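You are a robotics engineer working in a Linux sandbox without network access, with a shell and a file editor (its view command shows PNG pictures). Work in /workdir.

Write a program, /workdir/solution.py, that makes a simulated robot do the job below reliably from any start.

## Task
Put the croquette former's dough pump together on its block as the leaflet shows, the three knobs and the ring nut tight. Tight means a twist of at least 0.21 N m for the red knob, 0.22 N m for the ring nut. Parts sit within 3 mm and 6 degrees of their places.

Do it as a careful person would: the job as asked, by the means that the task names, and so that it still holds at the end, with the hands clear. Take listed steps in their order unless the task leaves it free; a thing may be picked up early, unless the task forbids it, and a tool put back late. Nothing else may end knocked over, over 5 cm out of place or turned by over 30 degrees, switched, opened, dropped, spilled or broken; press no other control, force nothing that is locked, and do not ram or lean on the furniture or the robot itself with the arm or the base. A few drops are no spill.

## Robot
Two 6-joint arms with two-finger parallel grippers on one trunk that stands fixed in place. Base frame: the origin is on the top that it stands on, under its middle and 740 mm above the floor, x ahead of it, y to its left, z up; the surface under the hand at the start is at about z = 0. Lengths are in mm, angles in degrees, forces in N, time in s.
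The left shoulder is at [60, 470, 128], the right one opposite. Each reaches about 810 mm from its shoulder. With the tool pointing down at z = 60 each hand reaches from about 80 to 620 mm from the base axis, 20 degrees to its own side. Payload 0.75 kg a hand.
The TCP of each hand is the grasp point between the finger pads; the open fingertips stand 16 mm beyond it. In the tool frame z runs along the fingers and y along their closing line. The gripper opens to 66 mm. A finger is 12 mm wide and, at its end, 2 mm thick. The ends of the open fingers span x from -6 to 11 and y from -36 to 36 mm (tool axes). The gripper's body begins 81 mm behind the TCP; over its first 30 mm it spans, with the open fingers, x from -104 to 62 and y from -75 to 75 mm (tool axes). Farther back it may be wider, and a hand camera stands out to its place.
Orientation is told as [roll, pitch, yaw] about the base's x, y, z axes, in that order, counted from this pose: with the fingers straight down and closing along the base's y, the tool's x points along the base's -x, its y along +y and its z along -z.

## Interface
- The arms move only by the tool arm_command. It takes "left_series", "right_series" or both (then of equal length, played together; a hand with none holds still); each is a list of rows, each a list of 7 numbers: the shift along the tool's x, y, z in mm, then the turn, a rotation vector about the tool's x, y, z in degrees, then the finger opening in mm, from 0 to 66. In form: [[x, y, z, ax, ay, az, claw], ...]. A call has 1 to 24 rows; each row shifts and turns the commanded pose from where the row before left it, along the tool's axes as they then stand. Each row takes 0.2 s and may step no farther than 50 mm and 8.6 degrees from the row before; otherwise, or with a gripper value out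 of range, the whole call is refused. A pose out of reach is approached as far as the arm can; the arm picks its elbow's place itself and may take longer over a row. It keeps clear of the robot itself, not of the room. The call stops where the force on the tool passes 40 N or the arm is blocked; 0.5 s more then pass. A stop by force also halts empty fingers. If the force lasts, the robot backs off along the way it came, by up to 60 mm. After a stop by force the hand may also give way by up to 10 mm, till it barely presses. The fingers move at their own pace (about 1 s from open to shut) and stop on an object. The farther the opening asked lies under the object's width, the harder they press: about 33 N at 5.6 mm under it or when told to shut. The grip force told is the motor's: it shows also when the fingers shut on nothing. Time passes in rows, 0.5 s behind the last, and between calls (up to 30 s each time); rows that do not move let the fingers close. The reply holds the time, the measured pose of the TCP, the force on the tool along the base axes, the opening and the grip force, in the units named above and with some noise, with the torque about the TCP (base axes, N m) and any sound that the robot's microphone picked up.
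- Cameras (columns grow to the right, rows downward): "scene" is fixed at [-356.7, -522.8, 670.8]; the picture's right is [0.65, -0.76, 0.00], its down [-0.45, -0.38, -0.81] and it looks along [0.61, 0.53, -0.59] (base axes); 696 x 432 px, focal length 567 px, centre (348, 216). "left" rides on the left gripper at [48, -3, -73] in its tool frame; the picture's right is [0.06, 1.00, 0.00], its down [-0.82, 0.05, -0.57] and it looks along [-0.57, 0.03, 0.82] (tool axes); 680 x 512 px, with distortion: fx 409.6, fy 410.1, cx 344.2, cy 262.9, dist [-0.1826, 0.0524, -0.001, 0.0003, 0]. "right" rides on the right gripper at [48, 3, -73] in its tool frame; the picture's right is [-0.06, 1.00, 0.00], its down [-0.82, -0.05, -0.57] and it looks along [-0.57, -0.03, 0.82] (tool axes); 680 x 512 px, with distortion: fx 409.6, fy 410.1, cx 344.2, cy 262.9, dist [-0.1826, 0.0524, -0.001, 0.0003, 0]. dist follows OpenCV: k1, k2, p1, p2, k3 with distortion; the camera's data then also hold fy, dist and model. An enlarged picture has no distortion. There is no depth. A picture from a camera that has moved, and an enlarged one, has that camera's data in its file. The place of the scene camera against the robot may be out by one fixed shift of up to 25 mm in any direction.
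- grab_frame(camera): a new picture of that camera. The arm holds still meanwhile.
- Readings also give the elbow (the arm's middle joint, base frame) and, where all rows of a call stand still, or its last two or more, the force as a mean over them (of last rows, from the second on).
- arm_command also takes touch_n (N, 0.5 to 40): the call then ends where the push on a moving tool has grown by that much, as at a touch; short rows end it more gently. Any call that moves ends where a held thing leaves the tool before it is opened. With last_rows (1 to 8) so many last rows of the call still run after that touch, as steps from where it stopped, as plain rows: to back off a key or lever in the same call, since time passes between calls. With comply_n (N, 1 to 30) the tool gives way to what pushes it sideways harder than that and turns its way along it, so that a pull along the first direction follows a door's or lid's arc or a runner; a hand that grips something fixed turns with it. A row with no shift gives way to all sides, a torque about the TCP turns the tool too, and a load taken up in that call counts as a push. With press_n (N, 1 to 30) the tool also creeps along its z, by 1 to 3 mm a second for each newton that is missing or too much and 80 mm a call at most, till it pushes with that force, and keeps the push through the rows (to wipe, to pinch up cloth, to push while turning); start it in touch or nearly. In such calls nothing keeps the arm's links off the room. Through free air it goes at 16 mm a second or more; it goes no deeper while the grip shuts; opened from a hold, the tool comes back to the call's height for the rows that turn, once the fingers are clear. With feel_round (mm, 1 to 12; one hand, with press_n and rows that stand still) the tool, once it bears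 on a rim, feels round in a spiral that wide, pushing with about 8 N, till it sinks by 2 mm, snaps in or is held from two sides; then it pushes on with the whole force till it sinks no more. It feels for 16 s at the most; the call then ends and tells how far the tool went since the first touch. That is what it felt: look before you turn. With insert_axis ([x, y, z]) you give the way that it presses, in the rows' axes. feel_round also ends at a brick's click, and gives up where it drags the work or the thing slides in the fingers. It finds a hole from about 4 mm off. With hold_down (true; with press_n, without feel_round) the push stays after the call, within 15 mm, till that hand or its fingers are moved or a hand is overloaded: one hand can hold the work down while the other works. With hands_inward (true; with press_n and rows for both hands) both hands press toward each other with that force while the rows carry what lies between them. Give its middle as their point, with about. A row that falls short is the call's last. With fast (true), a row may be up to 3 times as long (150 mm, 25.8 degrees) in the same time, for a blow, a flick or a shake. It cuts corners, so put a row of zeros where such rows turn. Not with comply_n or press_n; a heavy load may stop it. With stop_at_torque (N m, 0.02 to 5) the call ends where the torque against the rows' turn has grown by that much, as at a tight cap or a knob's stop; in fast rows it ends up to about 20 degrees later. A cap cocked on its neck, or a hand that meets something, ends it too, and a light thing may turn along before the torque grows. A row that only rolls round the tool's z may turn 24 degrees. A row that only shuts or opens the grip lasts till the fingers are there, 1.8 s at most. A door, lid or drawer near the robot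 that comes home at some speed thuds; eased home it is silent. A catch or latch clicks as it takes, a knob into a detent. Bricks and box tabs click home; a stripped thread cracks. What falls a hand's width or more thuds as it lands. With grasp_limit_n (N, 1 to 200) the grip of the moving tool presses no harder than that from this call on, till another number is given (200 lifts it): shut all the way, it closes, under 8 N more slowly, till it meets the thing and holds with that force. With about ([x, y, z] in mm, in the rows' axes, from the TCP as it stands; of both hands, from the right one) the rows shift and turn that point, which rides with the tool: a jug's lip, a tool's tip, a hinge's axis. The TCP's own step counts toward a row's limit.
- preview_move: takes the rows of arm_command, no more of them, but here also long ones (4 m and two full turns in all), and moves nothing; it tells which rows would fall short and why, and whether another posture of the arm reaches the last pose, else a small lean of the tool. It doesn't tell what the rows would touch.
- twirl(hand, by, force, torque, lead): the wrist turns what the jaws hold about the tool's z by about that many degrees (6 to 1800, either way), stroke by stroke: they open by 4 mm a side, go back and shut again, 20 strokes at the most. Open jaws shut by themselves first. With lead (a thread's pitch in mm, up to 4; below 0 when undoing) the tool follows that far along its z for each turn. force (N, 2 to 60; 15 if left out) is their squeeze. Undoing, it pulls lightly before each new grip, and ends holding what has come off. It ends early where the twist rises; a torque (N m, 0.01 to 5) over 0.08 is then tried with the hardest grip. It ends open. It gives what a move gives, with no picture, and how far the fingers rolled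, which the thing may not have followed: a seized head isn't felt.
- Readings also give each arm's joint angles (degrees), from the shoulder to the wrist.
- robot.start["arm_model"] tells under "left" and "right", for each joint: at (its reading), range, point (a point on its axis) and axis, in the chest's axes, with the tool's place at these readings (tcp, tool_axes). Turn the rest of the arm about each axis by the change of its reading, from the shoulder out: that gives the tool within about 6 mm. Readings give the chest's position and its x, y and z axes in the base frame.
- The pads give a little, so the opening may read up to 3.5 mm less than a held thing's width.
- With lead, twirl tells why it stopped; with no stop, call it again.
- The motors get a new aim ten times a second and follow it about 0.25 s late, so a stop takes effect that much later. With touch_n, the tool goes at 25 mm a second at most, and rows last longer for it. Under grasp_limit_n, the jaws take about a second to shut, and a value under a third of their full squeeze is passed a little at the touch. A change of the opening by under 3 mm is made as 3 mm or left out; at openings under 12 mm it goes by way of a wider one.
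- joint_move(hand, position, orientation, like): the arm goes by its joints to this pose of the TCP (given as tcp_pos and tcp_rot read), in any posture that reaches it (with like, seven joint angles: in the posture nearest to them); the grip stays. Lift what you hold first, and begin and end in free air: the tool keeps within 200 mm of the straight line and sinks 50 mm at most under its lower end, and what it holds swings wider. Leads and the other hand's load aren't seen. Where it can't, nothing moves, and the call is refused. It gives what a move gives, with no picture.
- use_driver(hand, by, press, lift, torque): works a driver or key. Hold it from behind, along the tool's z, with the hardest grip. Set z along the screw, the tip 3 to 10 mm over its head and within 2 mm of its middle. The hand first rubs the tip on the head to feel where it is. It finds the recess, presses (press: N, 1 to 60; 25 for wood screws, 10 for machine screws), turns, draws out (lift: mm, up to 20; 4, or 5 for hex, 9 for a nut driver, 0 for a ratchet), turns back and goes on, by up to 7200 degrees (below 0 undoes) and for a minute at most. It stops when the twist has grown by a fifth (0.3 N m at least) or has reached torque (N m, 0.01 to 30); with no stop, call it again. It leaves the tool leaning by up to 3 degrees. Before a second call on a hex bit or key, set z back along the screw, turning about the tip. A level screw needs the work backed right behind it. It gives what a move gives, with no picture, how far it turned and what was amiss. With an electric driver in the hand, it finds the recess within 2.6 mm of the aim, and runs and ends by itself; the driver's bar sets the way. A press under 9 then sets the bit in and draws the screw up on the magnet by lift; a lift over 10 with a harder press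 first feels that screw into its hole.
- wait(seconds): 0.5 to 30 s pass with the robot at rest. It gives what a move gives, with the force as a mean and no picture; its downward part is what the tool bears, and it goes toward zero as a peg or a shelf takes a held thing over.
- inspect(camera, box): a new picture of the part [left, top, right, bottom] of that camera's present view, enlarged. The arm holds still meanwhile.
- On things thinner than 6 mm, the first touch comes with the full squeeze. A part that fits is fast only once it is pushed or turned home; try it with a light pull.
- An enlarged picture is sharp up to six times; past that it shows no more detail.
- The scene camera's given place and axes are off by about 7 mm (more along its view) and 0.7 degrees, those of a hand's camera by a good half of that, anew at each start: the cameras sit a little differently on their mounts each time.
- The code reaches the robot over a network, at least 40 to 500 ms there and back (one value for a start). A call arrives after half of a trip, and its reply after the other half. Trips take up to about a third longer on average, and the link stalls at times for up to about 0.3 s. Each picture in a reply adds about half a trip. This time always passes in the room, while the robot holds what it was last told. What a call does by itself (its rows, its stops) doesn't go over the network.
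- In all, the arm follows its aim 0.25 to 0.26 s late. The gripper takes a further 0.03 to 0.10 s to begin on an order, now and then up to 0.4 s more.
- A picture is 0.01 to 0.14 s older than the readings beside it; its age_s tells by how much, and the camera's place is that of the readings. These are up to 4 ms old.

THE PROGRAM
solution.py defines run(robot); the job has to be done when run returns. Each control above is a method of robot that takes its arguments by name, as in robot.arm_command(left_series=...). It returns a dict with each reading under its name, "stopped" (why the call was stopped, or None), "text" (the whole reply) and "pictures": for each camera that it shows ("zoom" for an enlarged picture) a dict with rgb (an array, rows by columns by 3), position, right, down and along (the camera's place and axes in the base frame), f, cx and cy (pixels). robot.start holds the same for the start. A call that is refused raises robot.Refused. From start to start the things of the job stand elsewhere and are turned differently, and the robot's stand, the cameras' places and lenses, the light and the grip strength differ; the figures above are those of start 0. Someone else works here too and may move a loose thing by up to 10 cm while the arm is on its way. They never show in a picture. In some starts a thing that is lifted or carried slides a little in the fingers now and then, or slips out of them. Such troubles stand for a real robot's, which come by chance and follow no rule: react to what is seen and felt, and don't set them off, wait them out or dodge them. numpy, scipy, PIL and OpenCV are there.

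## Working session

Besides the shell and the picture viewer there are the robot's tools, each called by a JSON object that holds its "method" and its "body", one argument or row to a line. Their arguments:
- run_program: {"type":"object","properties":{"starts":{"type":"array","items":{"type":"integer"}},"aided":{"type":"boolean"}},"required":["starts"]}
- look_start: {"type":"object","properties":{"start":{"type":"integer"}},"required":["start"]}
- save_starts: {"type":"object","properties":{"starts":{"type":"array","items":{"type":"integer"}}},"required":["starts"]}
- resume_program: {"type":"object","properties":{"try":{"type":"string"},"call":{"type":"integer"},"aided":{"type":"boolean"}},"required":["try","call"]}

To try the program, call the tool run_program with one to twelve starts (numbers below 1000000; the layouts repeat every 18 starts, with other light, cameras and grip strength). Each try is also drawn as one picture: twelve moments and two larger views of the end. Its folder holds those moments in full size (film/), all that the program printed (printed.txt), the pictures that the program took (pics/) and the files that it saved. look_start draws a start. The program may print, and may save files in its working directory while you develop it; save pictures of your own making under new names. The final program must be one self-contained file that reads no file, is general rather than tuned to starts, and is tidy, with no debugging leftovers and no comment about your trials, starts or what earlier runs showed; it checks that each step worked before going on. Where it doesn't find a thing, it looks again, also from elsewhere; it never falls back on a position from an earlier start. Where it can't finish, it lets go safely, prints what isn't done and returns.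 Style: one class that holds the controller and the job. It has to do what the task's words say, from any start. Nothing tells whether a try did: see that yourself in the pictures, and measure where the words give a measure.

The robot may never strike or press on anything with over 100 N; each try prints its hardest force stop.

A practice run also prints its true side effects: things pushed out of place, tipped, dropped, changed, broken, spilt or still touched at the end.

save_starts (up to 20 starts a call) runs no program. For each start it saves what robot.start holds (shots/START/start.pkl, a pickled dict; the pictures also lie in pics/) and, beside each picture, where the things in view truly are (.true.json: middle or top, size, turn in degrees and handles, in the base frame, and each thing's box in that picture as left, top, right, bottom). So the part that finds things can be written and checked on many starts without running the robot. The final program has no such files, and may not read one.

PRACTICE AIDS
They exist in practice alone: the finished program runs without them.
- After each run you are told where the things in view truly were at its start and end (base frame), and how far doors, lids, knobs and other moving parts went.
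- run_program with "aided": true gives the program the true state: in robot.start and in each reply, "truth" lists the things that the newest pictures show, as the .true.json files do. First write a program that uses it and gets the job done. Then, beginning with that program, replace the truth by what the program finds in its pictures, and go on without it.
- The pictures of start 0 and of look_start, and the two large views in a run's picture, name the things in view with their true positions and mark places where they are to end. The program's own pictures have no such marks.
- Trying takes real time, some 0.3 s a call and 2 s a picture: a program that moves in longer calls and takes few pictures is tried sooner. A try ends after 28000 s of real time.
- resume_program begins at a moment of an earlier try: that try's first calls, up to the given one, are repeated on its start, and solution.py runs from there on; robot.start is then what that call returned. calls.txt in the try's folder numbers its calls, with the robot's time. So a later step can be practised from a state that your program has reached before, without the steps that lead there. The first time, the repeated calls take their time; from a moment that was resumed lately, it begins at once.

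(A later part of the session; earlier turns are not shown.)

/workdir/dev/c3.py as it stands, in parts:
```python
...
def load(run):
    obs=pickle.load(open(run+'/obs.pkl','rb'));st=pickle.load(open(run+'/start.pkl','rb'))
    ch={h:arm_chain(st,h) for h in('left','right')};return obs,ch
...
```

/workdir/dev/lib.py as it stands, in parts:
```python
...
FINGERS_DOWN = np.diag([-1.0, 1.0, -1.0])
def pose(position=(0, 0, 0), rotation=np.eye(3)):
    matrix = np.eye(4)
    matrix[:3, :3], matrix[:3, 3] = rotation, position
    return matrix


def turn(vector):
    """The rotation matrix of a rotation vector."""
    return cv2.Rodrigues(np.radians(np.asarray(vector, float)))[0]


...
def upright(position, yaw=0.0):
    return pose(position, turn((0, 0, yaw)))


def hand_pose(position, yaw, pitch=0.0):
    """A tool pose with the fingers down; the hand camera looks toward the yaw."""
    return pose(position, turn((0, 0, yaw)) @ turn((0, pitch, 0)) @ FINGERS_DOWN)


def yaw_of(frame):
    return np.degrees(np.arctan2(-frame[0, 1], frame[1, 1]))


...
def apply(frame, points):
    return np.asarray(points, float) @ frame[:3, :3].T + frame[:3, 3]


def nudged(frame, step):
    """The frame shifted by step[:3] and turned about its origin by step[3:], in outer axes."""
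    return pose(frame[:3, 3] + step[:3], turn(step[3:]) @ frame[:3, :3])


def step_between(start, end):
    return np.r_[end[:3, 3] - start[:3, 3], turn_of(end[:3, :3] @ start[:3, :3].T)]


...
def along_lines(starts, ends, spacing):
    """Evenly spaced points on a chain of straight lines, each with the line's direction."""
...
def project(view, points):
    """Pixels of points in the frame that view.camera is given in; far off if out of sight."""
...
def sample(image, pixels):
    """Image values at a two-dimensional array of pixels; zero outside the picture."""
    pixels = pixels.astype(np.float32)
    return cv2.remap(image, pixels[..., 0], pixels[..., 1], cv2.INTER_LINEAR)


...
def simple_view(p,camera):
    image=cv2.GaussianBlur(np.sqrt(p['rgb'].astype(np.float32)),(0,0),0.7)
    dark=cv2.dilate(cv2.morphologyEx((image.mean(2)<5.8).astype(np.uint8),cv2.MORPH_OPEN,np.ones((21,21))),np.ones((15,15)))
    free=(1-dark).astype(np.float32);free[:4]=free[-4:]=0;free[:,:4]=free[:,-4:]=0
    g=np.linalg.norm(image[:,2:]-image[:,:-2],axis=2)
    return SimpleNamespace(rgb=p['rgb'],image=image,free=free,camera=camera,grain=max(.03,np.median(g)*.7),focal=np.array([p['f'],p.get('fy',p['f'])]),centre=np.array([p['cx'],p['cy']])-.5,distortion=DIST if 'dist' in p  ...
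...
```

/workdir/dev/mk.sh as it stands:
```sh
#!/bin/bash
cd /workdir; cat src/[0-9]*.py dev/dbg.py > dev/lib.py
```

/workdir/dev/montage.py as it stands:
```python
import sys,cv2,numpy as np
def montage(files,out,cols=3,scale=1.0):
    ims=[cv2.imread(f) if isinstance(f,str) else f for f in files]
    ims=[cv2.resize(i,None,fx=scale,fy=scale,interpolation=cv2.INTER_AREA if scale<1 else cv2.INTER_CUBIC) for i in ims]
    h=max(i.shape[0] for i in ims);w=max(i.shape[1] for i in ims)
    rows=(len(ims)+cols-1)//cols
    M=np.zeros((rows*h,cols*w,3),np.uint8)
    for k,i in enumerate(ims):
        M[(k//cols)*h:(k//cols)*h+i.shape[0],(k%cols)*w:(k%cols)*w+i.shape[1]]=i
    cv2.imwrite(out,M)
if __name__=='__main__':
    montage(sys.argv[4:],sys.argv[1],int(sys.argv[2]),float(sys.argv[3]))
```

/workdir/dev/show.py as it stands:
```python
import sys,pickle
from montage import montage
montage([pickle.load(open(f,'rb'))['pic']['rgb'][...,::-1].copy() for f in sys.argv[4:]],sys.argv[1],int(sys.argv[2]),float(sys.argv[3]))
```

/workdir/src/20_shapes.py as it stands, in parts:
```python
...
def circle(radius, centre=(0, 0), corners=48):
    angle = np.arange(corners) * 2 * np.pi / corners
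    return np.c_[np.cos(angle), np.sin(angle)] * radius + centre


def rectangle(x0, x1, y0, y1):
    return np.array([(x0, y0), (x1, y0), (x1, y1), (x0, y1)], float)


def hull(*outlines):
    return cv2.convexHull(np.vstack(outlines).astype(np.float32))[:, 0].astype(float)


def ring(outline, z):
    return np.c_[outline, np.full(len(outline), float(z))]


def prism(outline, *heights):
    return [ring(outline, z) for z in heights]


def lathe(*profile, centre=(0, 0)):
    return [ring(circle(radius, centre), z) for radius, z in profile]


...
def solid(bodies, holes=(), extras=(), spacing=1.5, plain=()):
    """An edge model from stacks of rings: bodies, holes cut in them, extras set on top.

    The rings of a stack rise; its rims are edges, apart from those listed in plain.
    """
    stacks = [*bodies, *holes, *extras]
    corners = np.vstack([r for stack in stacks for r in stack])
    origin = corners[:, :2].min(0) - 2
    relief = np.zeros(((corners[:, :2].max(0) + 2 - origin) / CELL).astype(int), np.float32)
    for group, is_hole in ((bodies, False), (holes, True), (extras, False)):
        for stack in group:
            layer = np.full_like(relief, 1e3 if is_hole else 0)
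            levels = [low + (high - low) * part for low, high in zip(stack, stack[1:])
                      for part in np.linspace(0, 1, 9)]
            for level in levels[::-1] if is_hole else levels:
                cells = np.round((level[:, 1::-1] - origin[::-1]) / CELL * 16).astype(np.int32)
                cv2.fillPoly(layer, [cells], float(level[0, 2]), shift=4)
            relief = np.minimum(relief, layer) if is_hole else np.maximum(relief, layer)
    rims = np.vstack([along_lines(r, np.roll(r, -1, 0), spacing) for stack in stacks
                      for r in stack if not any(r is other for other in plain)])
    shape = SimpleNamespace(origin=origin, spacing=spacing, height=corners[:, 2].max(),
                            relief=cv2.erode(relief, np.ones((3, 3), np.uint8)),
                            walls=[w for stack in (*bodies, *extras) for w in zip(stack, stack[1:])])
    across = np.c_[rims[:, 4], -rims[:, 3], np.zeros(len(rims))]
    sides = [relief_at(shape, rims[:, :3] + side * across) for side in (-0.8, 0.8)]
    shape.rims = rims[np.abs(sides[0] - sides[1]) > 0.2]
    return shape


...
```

View /workdir/view/a.png

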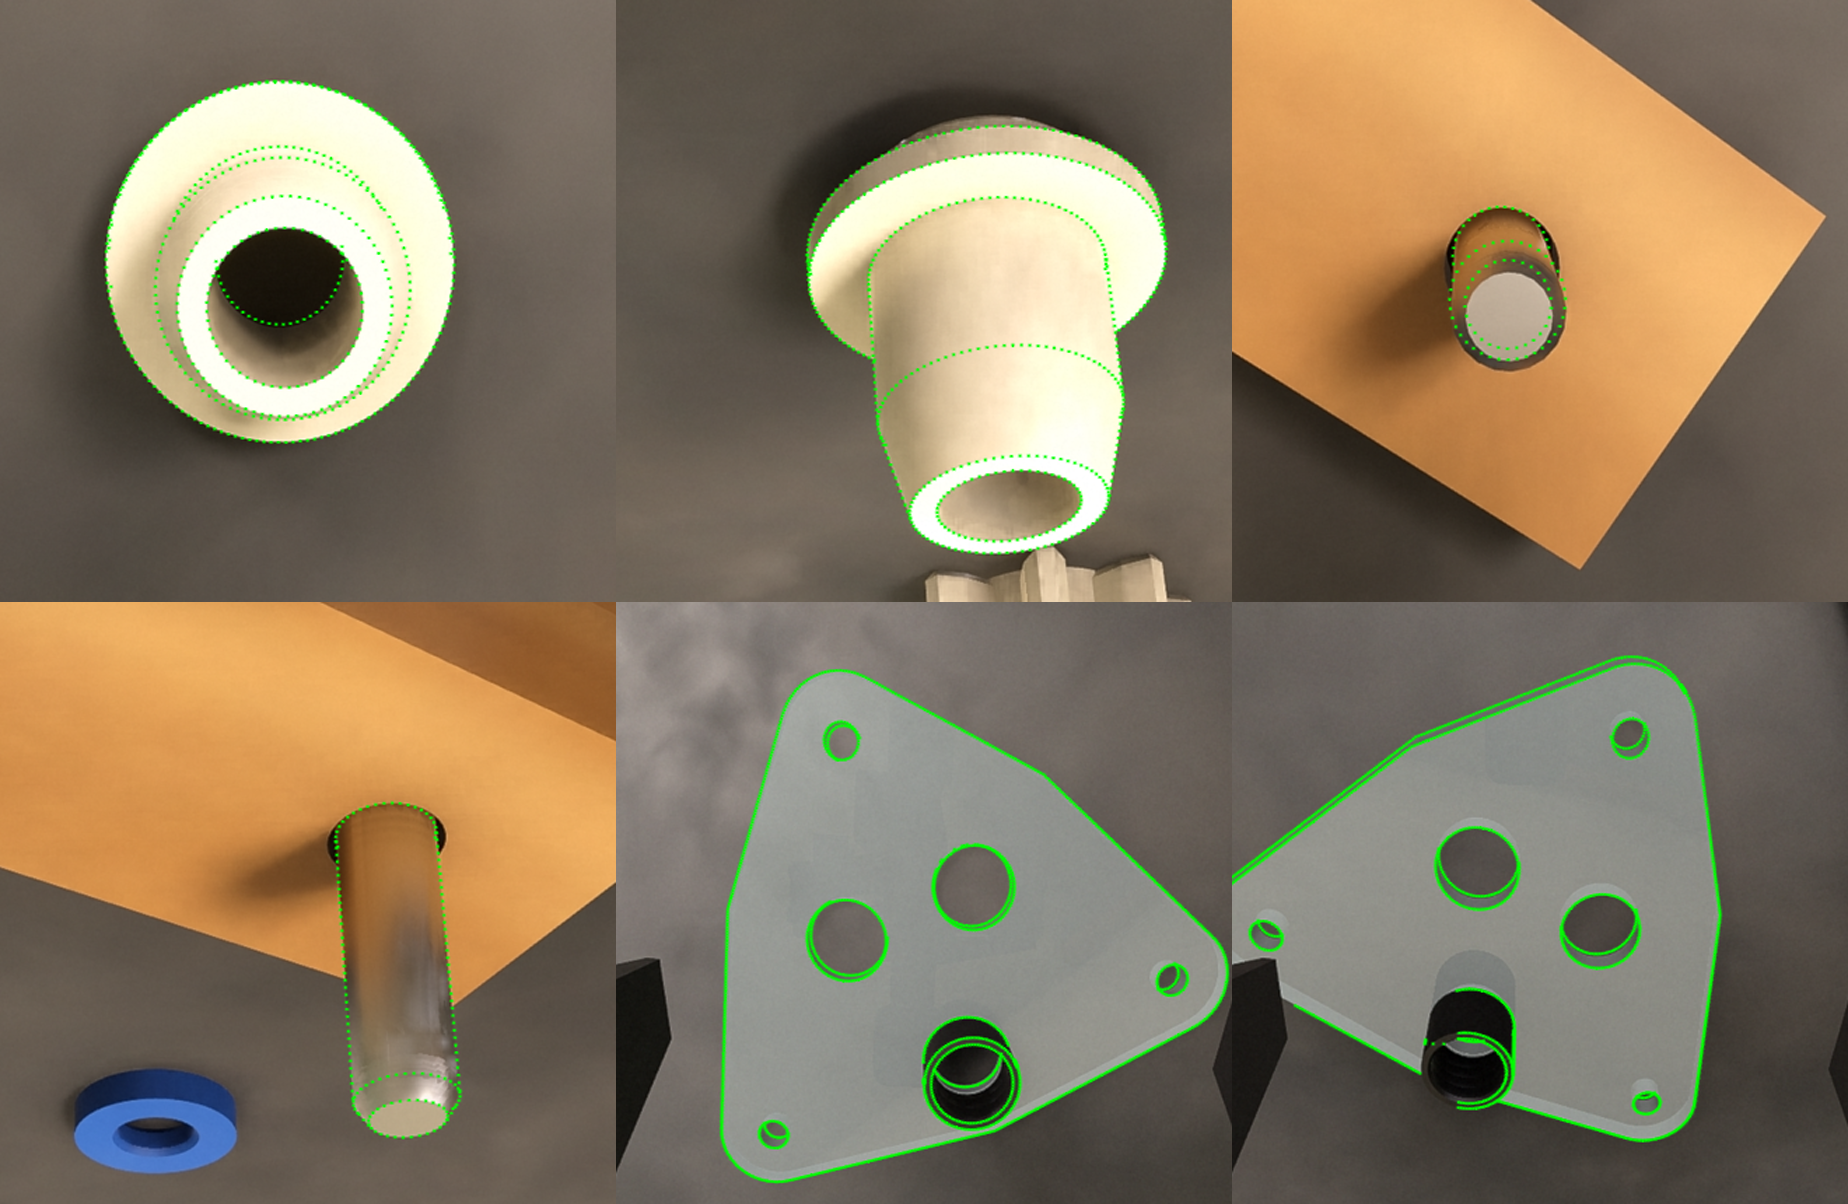

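```bash
cd /workdir; python3 dev/show.py view/a.png 2 1 runs/005_start3/left_f66.pkl runs/005_start3/left_f45.pkl runs/005_start3/left_f25.pkl runs/005_start3/right_f8.pkl; python3 - <<'E'
import pickle,numpy as np
st=pickle.load(open('/workdir/runs/005_start3/start.pkl','rb'))
for h in('left','right'): print(st['arm_model'][h])
print(st.keys())
E
grep -n "reach" runs/005_start3/calls.txt | head -3; tail -3 runs/005_start3/calls.txt | cut -c1-400; cat runs/005_start3/out.txt | head -30
```

```text
{'at': [52.68, 22.89, 0.0, 51.75, 0.04, 106.73, 52.35], 'range': [[-175.0, 175.0], [-104.0, 70.0], [0.0, 0.0], [2.0, 178.0], [-175.0, 175.0], [-105.0, 126.0], [-175.0, 175.0]], 'point': [[60.0, 470.0, -48.0], [60.0, 470.0, 0.0], [60.0, 470.0, 0.0], [164.0, 333.6, 253.3], [280.9, 180.2, 306.2], [339.4, 103.5, 332.7], [337.8, 105.5, 228.0]], 'axis': [[0.0, 0.0, -1.0], [0.7952, 0.6063, 0.0], [0.0, 0.0, 0.0], [0.7952, 0.6063, 0.0], [-0.5846, 0.7668, -0.2649], [0.7953, 0.6062, -0.0006], [0.0149, -0.0186, 0.9997]], 'slides': [False, False, False, False, False, False, False], 'tcp': [336.5, 107.3, 133.0], 'tool_axes': [[-0.9999, 0.005, 0.0142], [0.0052, 0.9998, 0.0185], [-0.0141, 0.0186, -0.9997]]}
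{'at': [51.02, 11.63, 0.0, 73.81, 0.06, 95.87, 50.6], 'range': [[-175.0, 175.0], [-104.0, 70.0], [0.0, 0.0], [2.0, 178.0], [-175.0, 175.0], [-105.0, 126.0], [-175.0, 175.0]], 'point': [[60.0, -470.0, -48.0], [60.0, -470.0, 0.0], [60.0, -470.0, 0.0], [134.7, -377.7, 281.9], [260.2, -222.7, 297.8], [322.9, -145.2, 305.7], [321.3, -147.0, 201.0]], 'axis': [[0.0, 0.0, 1.0], [-0.7773, 0.6291, 0.0], [0.0, 0.0, 0.0], [-0.7773, 0.6291, 0.0], [0.6271, 0.7749, 0.0795], [-0.7774, 0.6291, 0.001], [-0.0151, -0.0171, -0.9997]], 'slides': [False, False, False, False, False, False, False], 'tcp': [319.9, -148.6, 106.0], 'tool_axes': [[-0.9999, -0.0064, 0.0145], [-0.0066, 0.9998, -0.017], [-0.0143, -0.0171, -0.9998]]}
dict_keys(['stopped', 'text', 't', 'left_tcp_pos', 'left_tcp_rot', 'left_force', 'left_wrist_torque', 'left_gripper_width', 'left_grasp_force', 'left_joint angles', 'left_elbow', 'right_tcp_pos', 'right_tcp_rot', 'right_force', 'right_wrist_torque', 'right_gripper_width', 'right_grasp_force', 'right_joint angles', 'right_elbow', 'chest position', 'chest axes', 'truth', 'arm_model'])
167 240.5 s inspect
168 241.9 s arm_command
169 244.9 s arm_command
l   err [-1.2 -1.3  4.8 -0.3 -1.1 -0. ] sag [-0.5  -0.29 -0.21 -0.05  0.1  -0.51] slack [-1. -1.  1.  1.  1. -1.] q [ 20. -28. 108.  -0.  99.  20.]
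r first  err [ 0.08 -0.8  -3.67 -0.71  0.18 -0.1 ] sag [-0.   -1.06 -0.75  0.2   0.04 -0.03] slack [ 1.  1. -1. -1.  1. -1.] q [ 64.  31.  36.  -0. 114.   4.]
r near  err [-0.12  1.91 -1.08  0.39  0.07 -0.  ] sag [-0.01 -1.2  -0.73 -0.    0.5  -0.06] slack [ 1.  1.  1.  1. -1.  1.] q [70. 34. 52.  0. 94. 60.]
r near  err [-1.07  0.5   1.72 -0.14  0.01  0.3 ] sag [-0.16 -1.4  -0.04  0.05 -0.11  0.1 ] slack [-1.  1. -1.  1.  1. -1.] q [ 64.  36.  46.  -0.  97. -66.]
r near  err [ 1.73 -1.83  1.8  -0.03 -0.09  0.  ] sag [ 0.05 -1.11 -0.2   0.15 -0.24  0.31] slack [ 1.  1.  1.  1. -1.  1.] q [66. 35. 59. -0. 86. -4.]
r near  err [ 1.71 -0.89  3.46  0.35  0.01 -0.32] sag [ 0.36 -0.73 -0.07 -0.01 -0.43  0.37] slack [ 1. -1.  1. -1. -1.  1.] q [ 70.  -0. 107.  -6.  48.  13.]
r near  err [-4.17  0.61 -7.09 -0.53  0.36 -0.1 ] sag [-0.05 -0.99 -0.97 -0.12  0.11 -0.14] slack [-1.  1. -1.  1.  1. -1.] q [ 66.  33.  57.   0.  90. -29.]
r near  err [ 2.93  0.4   0.9   0.17 -0.25  0.  ] sag [ 0.17 -1.14 -0.54  0.04  0.08  0.08] slack [ 1.  1.  1.  1. -1.  1.] q [68. 34. 58. -0. 88. 33.]
r far  err [-2.4   0.9   0.1  -0.04  0.22  0.06] sag [-0.05 -1.01 -0.73 -0.07 -0.06 -0.07] slack [-1.  1. -1.  1.  1. -1.] q [ 39.  25.  74.   0.  81. -88.]
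r far  err [ 2.4   0.4   4.7  -0.06 -0.63  0.15] sag [-0.12 -0.9   0.03  0.25 -0.37 -0.05] slack [-1. -1.  1. -1. -1.  1.] q [ 24.  14.  87.  -0.  78. -80.]
r far  err [ 2.3   0.    1.7   0.66 -0.53 -0.34] sag [ 0.29 -0.67  0.07 -0.17  0.08  0.24] slack [ 1. -1.  1.  1. -1. -1.] q [ 26.  -4. 114.  11.  70. -98.]
r far  err [-3.7   2.5  -1.2  -0.12  0.18  0.35] sag [-0.29 -0.15 -0.65 -0.04  0.15 -0.01] slack [-1. -1. -1.  1.  1. -1.] q [  -4.  -14.  120.   12.   78. -104.]
r far  err [-0.4  -1.6   1.3   0.28 -0.8  -0.44] sag [ 0.12  0.85 -1.   -0.03  0.36 -0.02] slack [ 1. -1.  1. -1. -1.  1.] q [ 20. -38. 140.   8.  71. -55.]
r far  err [-0.3   1.2  -6.6  -1.55  0.63 -0.08] sag [-0.23 -1.   -0.81  0.16  0.37 -0.5 ] slack [ 1.  1. -1. -1. -1.  1.] q [ 63. -22. 133.   2.  66. -23.]
r far  err [-0.6  -1.6   2.4  -0.18  0.31  0.28] sag [-0.06 -0.92 -0.44 -0.01 -0.4  -0.07] slack [-1.  1. -1. -1.  1.  1.] q [57. -5. 91.  0. 94. -6.]
r far  err [ 2.6   0.1  -0.6   0.48 -0.41 -0.37] sag [ 0.21 -0.78 -0.74  0.2   0.35 -0.23] slack [ 1.  1.  1. -1. -1.  1.] q [ 68.  -0. 108.  -0.  72.   0.]
r far  err [-1.8   2.7  -2.5  -0.39  0.6   0.23] sag [-0.07 -1.52  0.02 -0.01 -0.35 -0.15] slack [-1.  1. -1. -1.  1. -1.] q [ 50.  27.  67. -10.  87. -89.]
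r fingers  err [ 8.47 -3.22  4.17  0.36 -0.77 -0.2 ] sag [ 0.75 -0.95 -0.14  0.56 -0.12  0.33] slack [ 1.  1.  1.  1. -1.  1.] q [66. 30. 74. -1. 75. -4.]
r   err [-0.6  -1.2  -1.6  -0.38  0.14 -0.  ] sag [ 0.74 -1.   -0.36  0.59 -0.25  0.3 ] slack [ 1. -1. -1.  1.  1.  1.] q [66. 29. 68.  0. 83. -4.]
r shaft  err [ 0.47 -0.34  2.96  0.09 -0.2   0.03] sag [ 0.76 -0.86 -0.01  0.7  -0.53  0.37] slack [-1.  1. -1. -1.  1.  1.] q [ 49.  37.  50.  -0. 105.  -0.]
r shaft  err [ 0.87  1.76  0.96  0.42  0.03 -0.15] sag [ 0.83 -1.06  0.57  0.39 -0.61  0.31] slack [-1.  1.  1.  1. -1.  1.] q [49. 37. 57.  0. 97. -0.]
r   err [-1.   -1.2  -2.3  -0.3   0.26  0.  ] sag [ 0.83 -1.03  0.01  0.39 -0.49  0.31] slack [-1. -1. -1.  1.  1.  1.] q [ 49.  37.  54.   0. 101.  -0.]
r shaft  err [ 1.15 -0.09  2.74  0.39 -0.6  -0.15] sag [ 0.84 -0.61 -0.13  0.65 -0.1   0.11] slack [ 1. -1.  1. -1. -1.  1.] q [53. 19. 78. -4. 79. 54.]
r shaft  err [-0.45 -0.69 -0.26 -0.2   0.2  -0.01] sag [ 0.87 -0.65 -0.11  0.6  -0.36  0.16] slack [ 1.  1.  1.  1. -1.  1.] q [53. 21. 83. -4. 72. 54.]
r   err [-1.3  -0.7  -0.7  -0.1   0.2   0.19] sag [ 0.84 -0.54 -0.4   0.49 -0.36  0.34] slack [ 1. -1. -1.  1.  1. -1.] q [53. 20. 81. -4. 76. 54.]
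r shaft  err [ 0.36  1.73  5.33  0.54 -0.14 -0.02] sag [ 0.81 -0.18  0.1   0.13 -0.73  0.47] slack [-1. -1.  1.  1. -1. -1.] q [ 49.  -4. 120.   1.  28.  -1.]
r shaft  err [ 1.66 -0.67 -2.97 -0.49 -0.12  0.42] sag [ 1.05 -0.7   0.2   0.   -0.61  1.39] slack [-1.  1.  1. -1. -1. -1.] q [ 49.   1. 124.   1.  20.  -2.]
r   err [-1.2  -3.3   0.5   0.18  0.06 -0.79] sag [ 1.09 -0.04 -0.49  0.61 -0.47  0.14] slack [-1. -1. -1. -1.  1.  1.] q [ 49.  -4. 121.   0.  28.  -1.]
r gear  err [-0.37  2.52 -3.74 -0.58  0.19  0.33] sag [ 0.74 -1.02 -0.13  0.71 -0.45  0.09] slack [ 1.  1. -1.  1.  1. -1.] q [ 62.   2. 107.  -0.  84.  -1.]
r gear  err [-0.27  1.02  2.76  0.84 -0.34  0.09] sag [ 0.67 -0.35 -0.28  0.6  -0.08  0.15] slack [-1.  1.  1.  1. -1. -1.] q [ 61.   3. 112.  -0.  76.  -1.]
```

View /workdir/view/a.png

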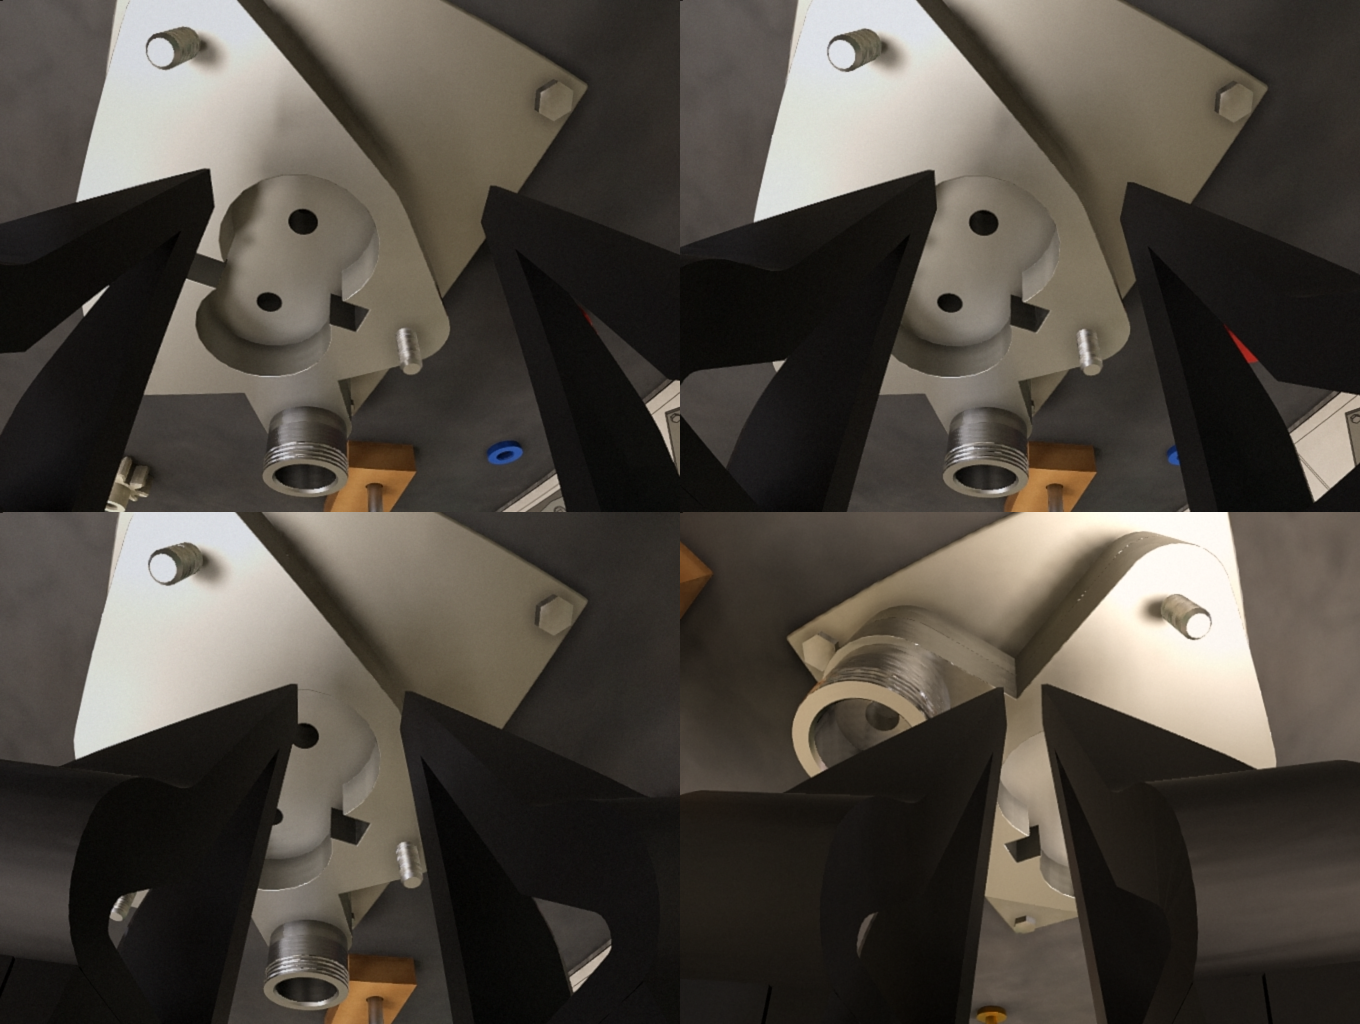

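```bash
cd /workdir; cat > src/30_models.py <<'E'

# ---------------------------------------------------------------- the pump, in its block's frame

BORES = np.array([(0, -20.5), (0, 20.5)])
STUDS = np.array([(50.0, 0.0), (-48.0, 68.0), (-48.0, -68.0)])
INLET, OUTLET = np.array([-48.0, 0.0]), np.array([38.0, -75.0])
POCKET_Z, BLOCK_Z, STUD_Z, OUTLET_Z = 20.0, 38.0, 55.0, 64.0
PUMP_OUTLINE = hull(*(circle(17, stud) for stud in STUDS), [(-74.1, 0), (21.5, 49.4), (21.5, -49.4)])
HOLDER_HOLES = np.array([(-30.0, 0.0), (30.0, 0.0)])


def block_shape():
    plate = prism(rectangle(-83.7, 75.9, -104.7, 104.7), 0, 3.2)
    body = prism(PUMP_OUTLINE, 3.2, BLOCK_Z)
    lug = prism(hull(circle(21, OUTLET), [(0, -55.6), (34, -31)]), 3.2, BLOCK_Z)
    pockets = [prism(circle(25.8, bore), POCKET_Z, BLOCK_Z) for bore in BORES]
    pockets.append(prism(rectangle(-54.2, 32, -6.15, 6.15), POCKET_Z, BLOCK_Z))
    bores = [prism(circle(5.25, bore), 4, POCKET_Z) for bore in BORES]
    studs = [lathe((4, BLOCK_Z), (4, STUD_Z - 1), (3, STUD_Z), centre=stud) for stud in STUDS]
    outlet = lathe((18.65, BLOCK_Z), (18.65, OUTLET_Z), centre=OUTLET)
    mouth = lathe((13.4, OUTLET_Z - 18), (13.4, OUTLET_Z - 1), (14.4, OUTLET_Z), centre=OUTLET)
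    plain = [stack[0] for stack in (plate, body, lug, mouth, *pockets, *bores, *studs)]
    return solid([plate, body, lug, outlet], [*pockets, *bores, mouth], studs, 2.0,
                 plain + [mouth[1], *(stud[1] for stud in studs)])


def holder_shape():
    return solid([prism(rectangle(-55, 55, -22.5, 22.5), 0, 20)], spacing=2.0)


def shaft_shape():
    return solid([lathe((3.7, 0), (5, 1.3), (5, 45.7), (3.7, 47))], spacing=0.7)


def gear_shape():
    def teeth(shrink):
        flank = [(14.45, 3.6 - shrink), (19.7, 3.2 - shrink), (24.25 - shrink, 1.35 - shrink / 2)]
        tooth = np.array([*((x, -y) for x, y in flank), *flank[::-1], (13.75, 5.7)])
        return np.vstack([tooth @ turn((0, 0, 45 * k))[:2, :2].T for k in range(8)])

    wheel = [ring(teeth(0), 0), ring(teeth(0), 16), ring(teeth(1), 17.5)]
    return solid([wheel, lathe((11, 17.5), (11, 32))], [lathe((5.4, 0), (5.4, 31), (6.4, 32))], spacing=1.0)


def cover_shape():
    holes = [*(circle(11.8, bore) for bore in BORES), *(circle(4.7, stud) for stud in STUDS)]
    holes = [prism(hole - INLET, 0, 8) for hole in holes] + [lathe((11.9, 0), (11.9, 34))]
    return solid([prism(PUMP_OUTLINE - INLET, 0, 8), lathe((13.9, 8), (13.9, 34))], holes, spacing=2.0,
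                 plain=[hole[0] for hole in holes])


def knob_shape():
    head = [ring(lobed(radius, 1.1, 6), z) for radius, z in ((14.75, 10.5), (14.75, 21.3), (13.4, 23))]
    return solid([lathe((8, 0), (8, 10.5)), head], spacing=1.0)


def tube_shape():
    return solid([lathe((12.9, 0), (12.9, 5)), lathe((4.95, 5), (4.95, 46.6), (3.7, 48))],
                 [lathe((3.3, 5), (3.3, 48))], spacing=1.0)


def seal_shape():
    return solid([lathe((12.4, 0), (12.4, 5))], [lathe((5.85, 0), (5.85, 4), (6.65, 5))], spacing=0.8)


def nozzle_shape():
    return solid([lathe((12.8, 0), (12.8, 6)), lathe((18.1, 6), (18.1, 9)),
                  lathe((12.1, 9), (12.1, 25.8), (9.6, 36))], [lathe((7, 0), (7, 36))], spacing=1.0)


def nut_shape():
    return solid([lathe((23.7, 0), (23.7, 15), (22.7, 16))], [lathe((13, 0), (13, 16))], spacing=1.2)
E
python3 - <<'E'
import re
s=open('/workdir/src/20_shapes.py').read()
s=s.replace('''def rectangle(''','''def lobed(radius, depth, lobes):
    points = circle(1.0, corners=12 * lobes)
    return points * (radius + depth * np.cos(np.arange(12 * lobes) * np.pi / 6))[:, None]


def rectangle(''')
s=s.replace("shape = SimpleNamespace(origin=origin, spacing=spacing, height=corners[:, 2].max(),","shape = SimpleNamespace(origin=origin, spacing=spacing, corners=corners, height=corners[:, 2].max(),")
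open('/workdir/src/20_shapes.py','w').write(s)
E
python3 - <<'E'
import json,glob,numpy as np,cv2
im=np.full((1100,760,3),255,np.uint8)
col={'red knob':(0,0,255),'pump gear':(120,120,120),'pump cover':(200,200,0),'filling tube':(0,70,140),'nozzle seal':(255,0,0),'dough nozzle':(0,200,0),'ring nut':(0,200,255),'shaft block':(0,128,255),'leaflet':(0,0,0)}
for s in range(18):
    T={}
    for f in glob.glob(f'/workdir/shots/{s}/pics/*.true.json'):
        for t in json.load(open(f))['things']: T[(t['name'],tuple(t['centre']))]=t
    print(s,len(T),[ (t['centre'][:2],t['yaw']) for t in T.values() if t['name'] in('leaflet','pump cover')])
    for t in T.values():
        if t['name'] in col:
            x,y=t['centre'][:2];cv2.circle(im,(int(x+50),int(550-y)),6,col[t['name']],-1)
for p in((0,0),(60,470),(60,-470)): cv2.circle(im,(p[0]+50,550-p[1]),45,(0,0,0),2)
for p in((60,470),(60,-470)): cv2.circle(im,(p[0]+50,550-p[1]),585,(180,180,180),1)
cv2.imwrite('/workdir/view/a.png',im)
E
```

```text
0 14 [([145.0, 268.0], 81.0), ([617.0, -2.0], -92.0)]
1 14 [([135.0, 266.0], -134.0), ([613.0, 40.0], -100.0)]
2 12 [([130.0, 169.0], 94.0), ([658.0, 89.0], -88.0)]
3 14 [([218.0, 335.0], 75.0), ([613.0, 34.0], -88.0)]
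4 14 [([281.0, 216.0], 7.0), ([656.0, -1.0], -88.0)]
5 14 [([390.0, 388.0], -3.0), ([665.0, -56.0], -90.0)]
6 14 [([147.0, 279.0], -55.0), ([654.0, 3.0], -92.0)]
7 14 [([189.0, 290.0], -139.0), ([626.0, 19.0], -90.0)]
8 13 [([236.0, 303.0], -76.0)]
9 13 [([126.0, 256.0], -156.0), ([664.0, 117.0], -92.0)]
10 14 [([71.0, 198.0], -147.0), ([651.0, 17.0], -94.0)]
11 14 [([247.0, 411.0], 107.0), ([593.0, 69.0], -85.0)]
12 14 [([265.0, 395.0], -95.0), ([673.0, 163.0], -91.0)]
13 14 [([51.0, 197.0], -90.0), ([605.0, 153.0], -87.0)]
14 13 [([138.0, 218.0], 109.0)]
15 13 [([250.0, 335.0], -48.0), ([668.0, 11.0], -89.0)]
16 14 [([214.0, 289.0], -27.0), ([656.0, -3.0], -88.0)]
17 14 [([283.0, 435.0], 167.0), ([674.0, 83.0], -89.0)]
```

View /workdir/view/a.png

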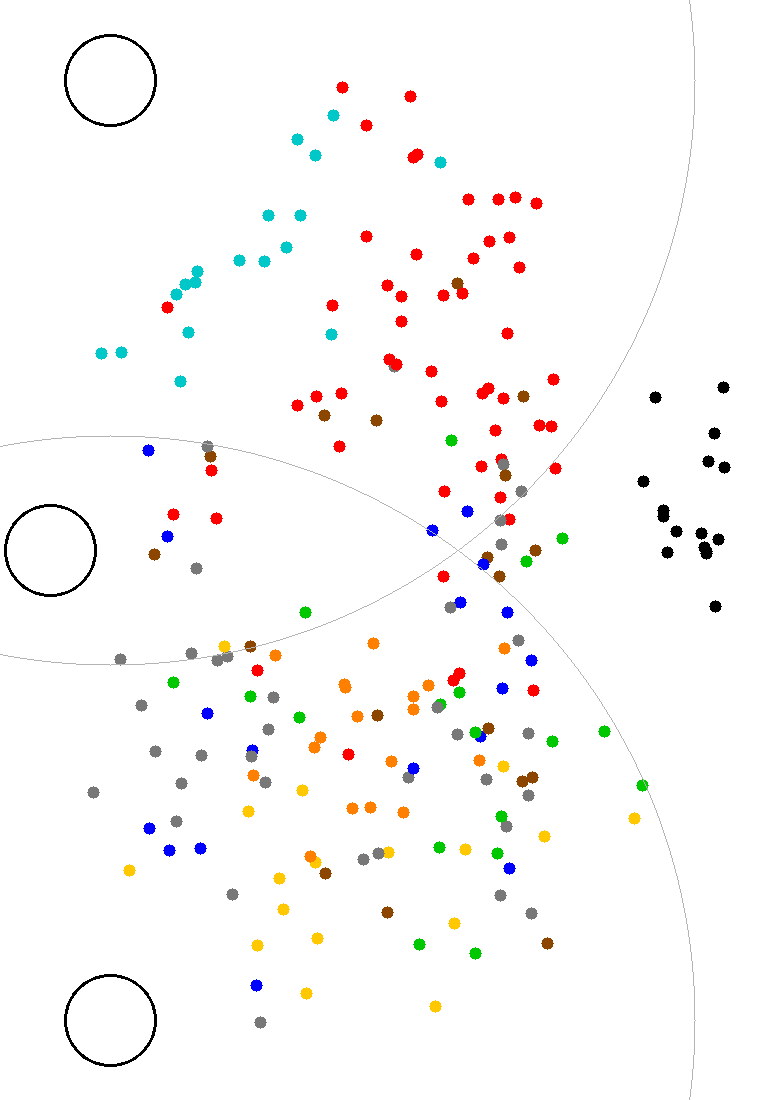

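```bash
cd /workdir; cat > src/50_kin.py <<'E'

# ---------------------------------------------------------------- arms

JOINTS = [0, 1, 3, 4, 5, 6]
JOINT_PLAY = np.array([0.22, 0.7, 0.35, 0.15, 0.15, 0.33])
FINGERTIPS = 16.0


def read_pose(reply, hand):
    angles = Rotation.from_euler('xyz', reply[f'{hand}_tcp_rot'], degrees=True)
    return pose(reply[f'{hand}_tcp_pos'], angles.as_matrix() @ FINGERS_DOWN)


def picture_pose(picture):
    axes = np.c_[picture['right'], picture['down'], picture['along']]
    return pose(picture['position'], Rotation.from_matrix(axes).as_matrix())


def arm_chain(start, hand):
    """The joint axes and the tool of an arm at its first readings, in the base frame."""
    model = start['arm_model'][hand]
    chest = np.round(start['chest position'])
    points, axes = np.array(model['point'])[JOINTS] + chest, np.array(model['axis'])[JOINTS]
    tool = pose(model['tcp'] + chest, Rotation.from_matrix(np.transpose(model['tool_axes'])).as_matrix())
    return SimpleNamespace(at=np.array(model['at'])[JOINTS], limits=np.array(model['range'])[JOINTS],
                           points=points, axes=axes / norm(axes, axis=1)[:, None], tool=tool,
                           shoulder=points[1], wrist=apply(inv(tool), points[4]),
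                           span=norm(points[2] - points[1]) + norm(points[4] - points[2]))


def forward(chain, angles):
    """The tool's pose at these joint angles, and the joints' points and axes."""
    frame, points, axes = np.eye(4), [], []
    for point, axis, angle in zip(chain.points, chain.axes, angles - chain.at):
        points.append(apply(frame, point))
        axes.append(frame[:3, :3] @ axis)
        spin = turn(axis * angle)
        frame = frame @ pose(point - spin @ point, spin)
    return frame @ chain.tool, np.array(points), np.array(axes)


def solve_angles(chain, goal, angles):
    """The joint angles near these that put the tool at the goal, or None."""
    angles = np.array(angles, float)
    for _ in range(40):
        tool, points, axes = forward(chain, angles)
        slopes = np.r_[np.radians(np.cross(axes, tool[:3, 3] - points).T), axes.T]
        step = np.linalg.lstsq(slopes, step_between(tool, goal), rcond=None)[0]
        angles += step * min(1.0, 12 / (np.abs(step).max() + 1e-9))
        if np.abs(step).max() < 0.01:
            return angles
    return None


def spare_reach(chain, tool):
    """How much farther from the shoulder the wrist could go."""
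    return chain.span - norm(apply(tool, chain.wrist) - chain.shoulder)


def bearing_of(chain, point):
    return np.degrees(np.arctan2(point[1] - chain.shoulder[1], point[0] - chain.shoulder[0]))


def to_polar(chain, tool):
    """A tool pose about the arm's base: bearing, distance, height, then yaw and lean from there."""
    bearing = bearing_of(chain, tool[:3, 3])
    rotation = turn((0, 0, -bearing)) @ tool[:3, :3] @ FINGERS_DOWN
    axis = np.cross((0, 0, 1), rotation[:, 2])
    lean = axis / (norm(axis) + 1e-12) * np.degrees(np.arctan2(norm(axis), rotation[2, 2]))
    return np.r_[bearing, norm(tool[:2, 3] - chain.shoulder[:2]), tool[2, 3],
                 yaw_of(turn(-lean) @ rotation), lean[:2]]


def from_polar(chain, polar):
    bearing, distance, height, yaw, *lean = polar
    hand = pose((distance, 0, height), turn((*lean, 0)) @ turn((0, 0, yaw)) @ FINGERS_DOWN)
    return upright((*chain.shoulder[:2], 0), bearing) @ hand


def within_reach(chain, tool, spare=6.0):
    """The pose, leant away from the shoulder as far as it takes to reach it."""
    axis = turn((0, 0, bearing_of(chain, tool[:3, 3]))) @ (0, -0.5, 0)
    for _ in range(90):
        if spare_reach(chain, tool) >= spare:
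            break
        tool = nudged(tool, np.r_[0, 0, 0, axis])
    return tool


def sweep(chain, start, goal, stride):
    """Poses on the way round the arm's base from start to goal, slowing toward the end."""
    first, last = to_polar(chain, start), to_polar(chain, goal)
    change = np.abs(last - first)
    length = max(norm([np.radians(change[0]) * max(first[1], last[1]), *change[1:3]]),
                 6 * norm([last[0] + last[3] - first[0] - first[3], *change[4:]]))
    count = int(length / stride) + 1
    weights = np.r_[0.6, np.ones(count - 1), 0.5, 0.2] if length > 4 else np.ones(count)
    parts = np.cumsum(weights) / weights.sum()
    return [within_reach(chain, from_polar(chain, first + (last - first) * part), 2.0) for part in parts]


def finger_shadow(opening, side):
    """The outline of a finger and its carriage as the hand camera sees it, in the tool's frame."""
    corners = np.array([(8.6, 0, 15.5), (8.6, 2, 15.5), (18.5, 20, -30), (18.5, 110, -30), (-30, 110, -51),
                        (-30, 0, -51), (-13.5, 0, -51), (-0.8, 0, 14.5)])
    corners = (corners + (0, opening / 2, 0)) * (1, side, 1)
    return along_lines(corners, np.roll(corners, -1, 0), 2.0)[:, :3]
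E
python3 - <<'E'
s=open('/workdir/src/40_vision.py').read()
print(s.count('def '))
E
cat > dev/s1.py <<'E'
from lib import *
st=pickle.load(open('runs/005_start3/start.pkl','rb'));ch=arm_chain(st,'right')
d=pickle.load(open('runs/005_start3/right_f66.pkl','rb'));M=d['mount']
v=simple_view(d['pic'],M);free=np.ones((512,680),np.uint8)
for s in(-1,1): cv2.fillPoly(free,[project(v,finger_shadow(66,s)).round().astype(np.int32)],0)
free=cv2.erode(free,np.ones((41,41),np.uint8),borderValue=0).astype(np.float32)
ims=[]
for h,w in(('left',66),('left',45),('left',25),('right',8)):
    d=pickle.load(open(f'runs/005_start3/{h}_f{w}.pkl','rb'));u=simple_view(d['pic'],d['mount']);im=u.rgb[...,::-1].copy()
    for s in(-1,1): cv2.polylines(im,[project(u,finger_shadow(w,s)).round().astype(np.int32)],True,(0,255,0))
    ims.append(im)
X,Y=np.meshgrid(np.arange(20,641,15.),np.arange(-520,61,15.));P=np.dstack([X,Y,X*0+15])
need=(np.hypot(X,Y)>85)&(np.hypot(X-60,Y+470)>125)&(np.hypot(X-60,Y+470)<680)&(X<600+(-Y-150).clip(0,40))&~((Y>-100)&(X>540))
rng=np.random.default_rng(0);C=[]
for i in range(6000):
    T=hand_pose((rng.integers(10,46)*10,-rng.integers(6,50)*10,rng.choice([260,300,340])),rng.integers(-12,19)*10,rng.choice([0,10,20,30]))
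    if spare_reach(ch,T)<15 or spare_reach(ch,T)>300 or np.hypot(*T[:2,3])<190 or abs(to_polar(ch,T)[3])>130: continue
    body=apply(T,[(x,y,z) for x in(-104,62) for y in(-75,75) for z in(-81,-200)])
    if np.hypot(*body[:,:2].T).min()<90 or np.hypot(*apply(T,(-20,0,-100))[:2])<170: continue
    q=solve_angles(ch,T,[*to_polar(ch,T)[:1],10,70,0,100,0])
    if q is None or q[4]>120 or abs(q[3])>50: continue
    v.camera=T@M;eye=v.camera[:3,3];ray=P-eye
    ang=np.degrees(np.arctan2(norm(ray[...,:2],axis=2),-ray[...,2]))
    t=np.clip(-(eye[:2]*ray[...,:2]).sum(2)/(ray[...,:2]**2).sum(2).clip(1e-6),0,1);pole=norm(eye[:2]+ray[...,:2]*t[...,None],axis=2)>50
    b=np.array([60,-470.]);t=np.clip(((b-eye[:2])*ray[...,:2]).sum(2)/(ray[...,:2]**2).sum(2).clip(1e-6),0,1);pole&=norm(eye[:2]+ray[...,:2]*t[...,None]-b,axis=2)>90
    vis=(sample(free,project(v,P))>.9)*pole*np.clip((50-ang)/15,0,1)
    C.append((T,vis[need],q))
print(len(C));V=np.array([c[1] for c in C])
def score(m1,m2): return (m1+.25*m2).mean(-1)
for n in(3,4):
  best=None
  for trial in range(8):
    idx=list(rng.integers(0,len(C),n))
    for it in range(4*n):
        k=it%n;o=np.sort(V[[j for i,j in enumerate(idx) if i!=k]],0);a,b=o[-1],o[-2]
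        s=score(np.maximum(V,a),np.maximum(np.minimum(V,a),b));idx[k]=s.argmax()
    if best is None or s.max()>best[0]: best=(s.max(),list(idx))
  o=np.sort(V[best[1]],0);print(n,best[0],(o[-1]>.3).mean(),(o[-2]>.3).mean())
  for i in best[1]: T=C[i][0];print(T[:3,3],round(yaw_of(T)),round(np.degrees(np.arcsin(-(turn((0,0,-yaw_of(T)))@T[:3,2])[0]))),C[i][2].round())
  im=np.zeros(X.shape);im[need]=o[-1]*.6+o[-2]*.3+.1;ims.append(cv2.resize((np.dstack([im]*3)*255).astype(np.uint8)[::-1],(512,480),interpolation=0))
from montage import montage
montage(ims,'view/a.png',3,.7)
E
bash dev/mk.sh; time python3 dev/s1.py
```

```text
10
3186
3 1.094451651669102 0.9734004313443566 0.6024442846872753
[ 330. -130.  340.] 180 30 [  63.    7.   65.  -27.   93. -122.]
[ 340. -250.  340.] 120 20 [ 49.   6.  63. -21. 116. -80.]
[ 270. -400.  340.] 120 30 [ 44. -23.  97. -31. 112. -86.]
4 1.1715594586405726 0.9964054636951833 0.7735442127965493
[ 330. -130.  340.] 180 30 [  63.    7.   65.  -27.   93. -122.]
[ 190. -210.  340.] -50 30 [ 43. -15.  90.  31. 102. 101.]
[ 410. -280.  340.] 30 0 [ 28.  14.  49.   0. 117.  -2.]
[ 270. -400.  340.] 120 30 [ 44. -23.  97. -31. 112. -86.]
real	0m16.325s
user	0m14.191s
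sys	0m2.229s
```

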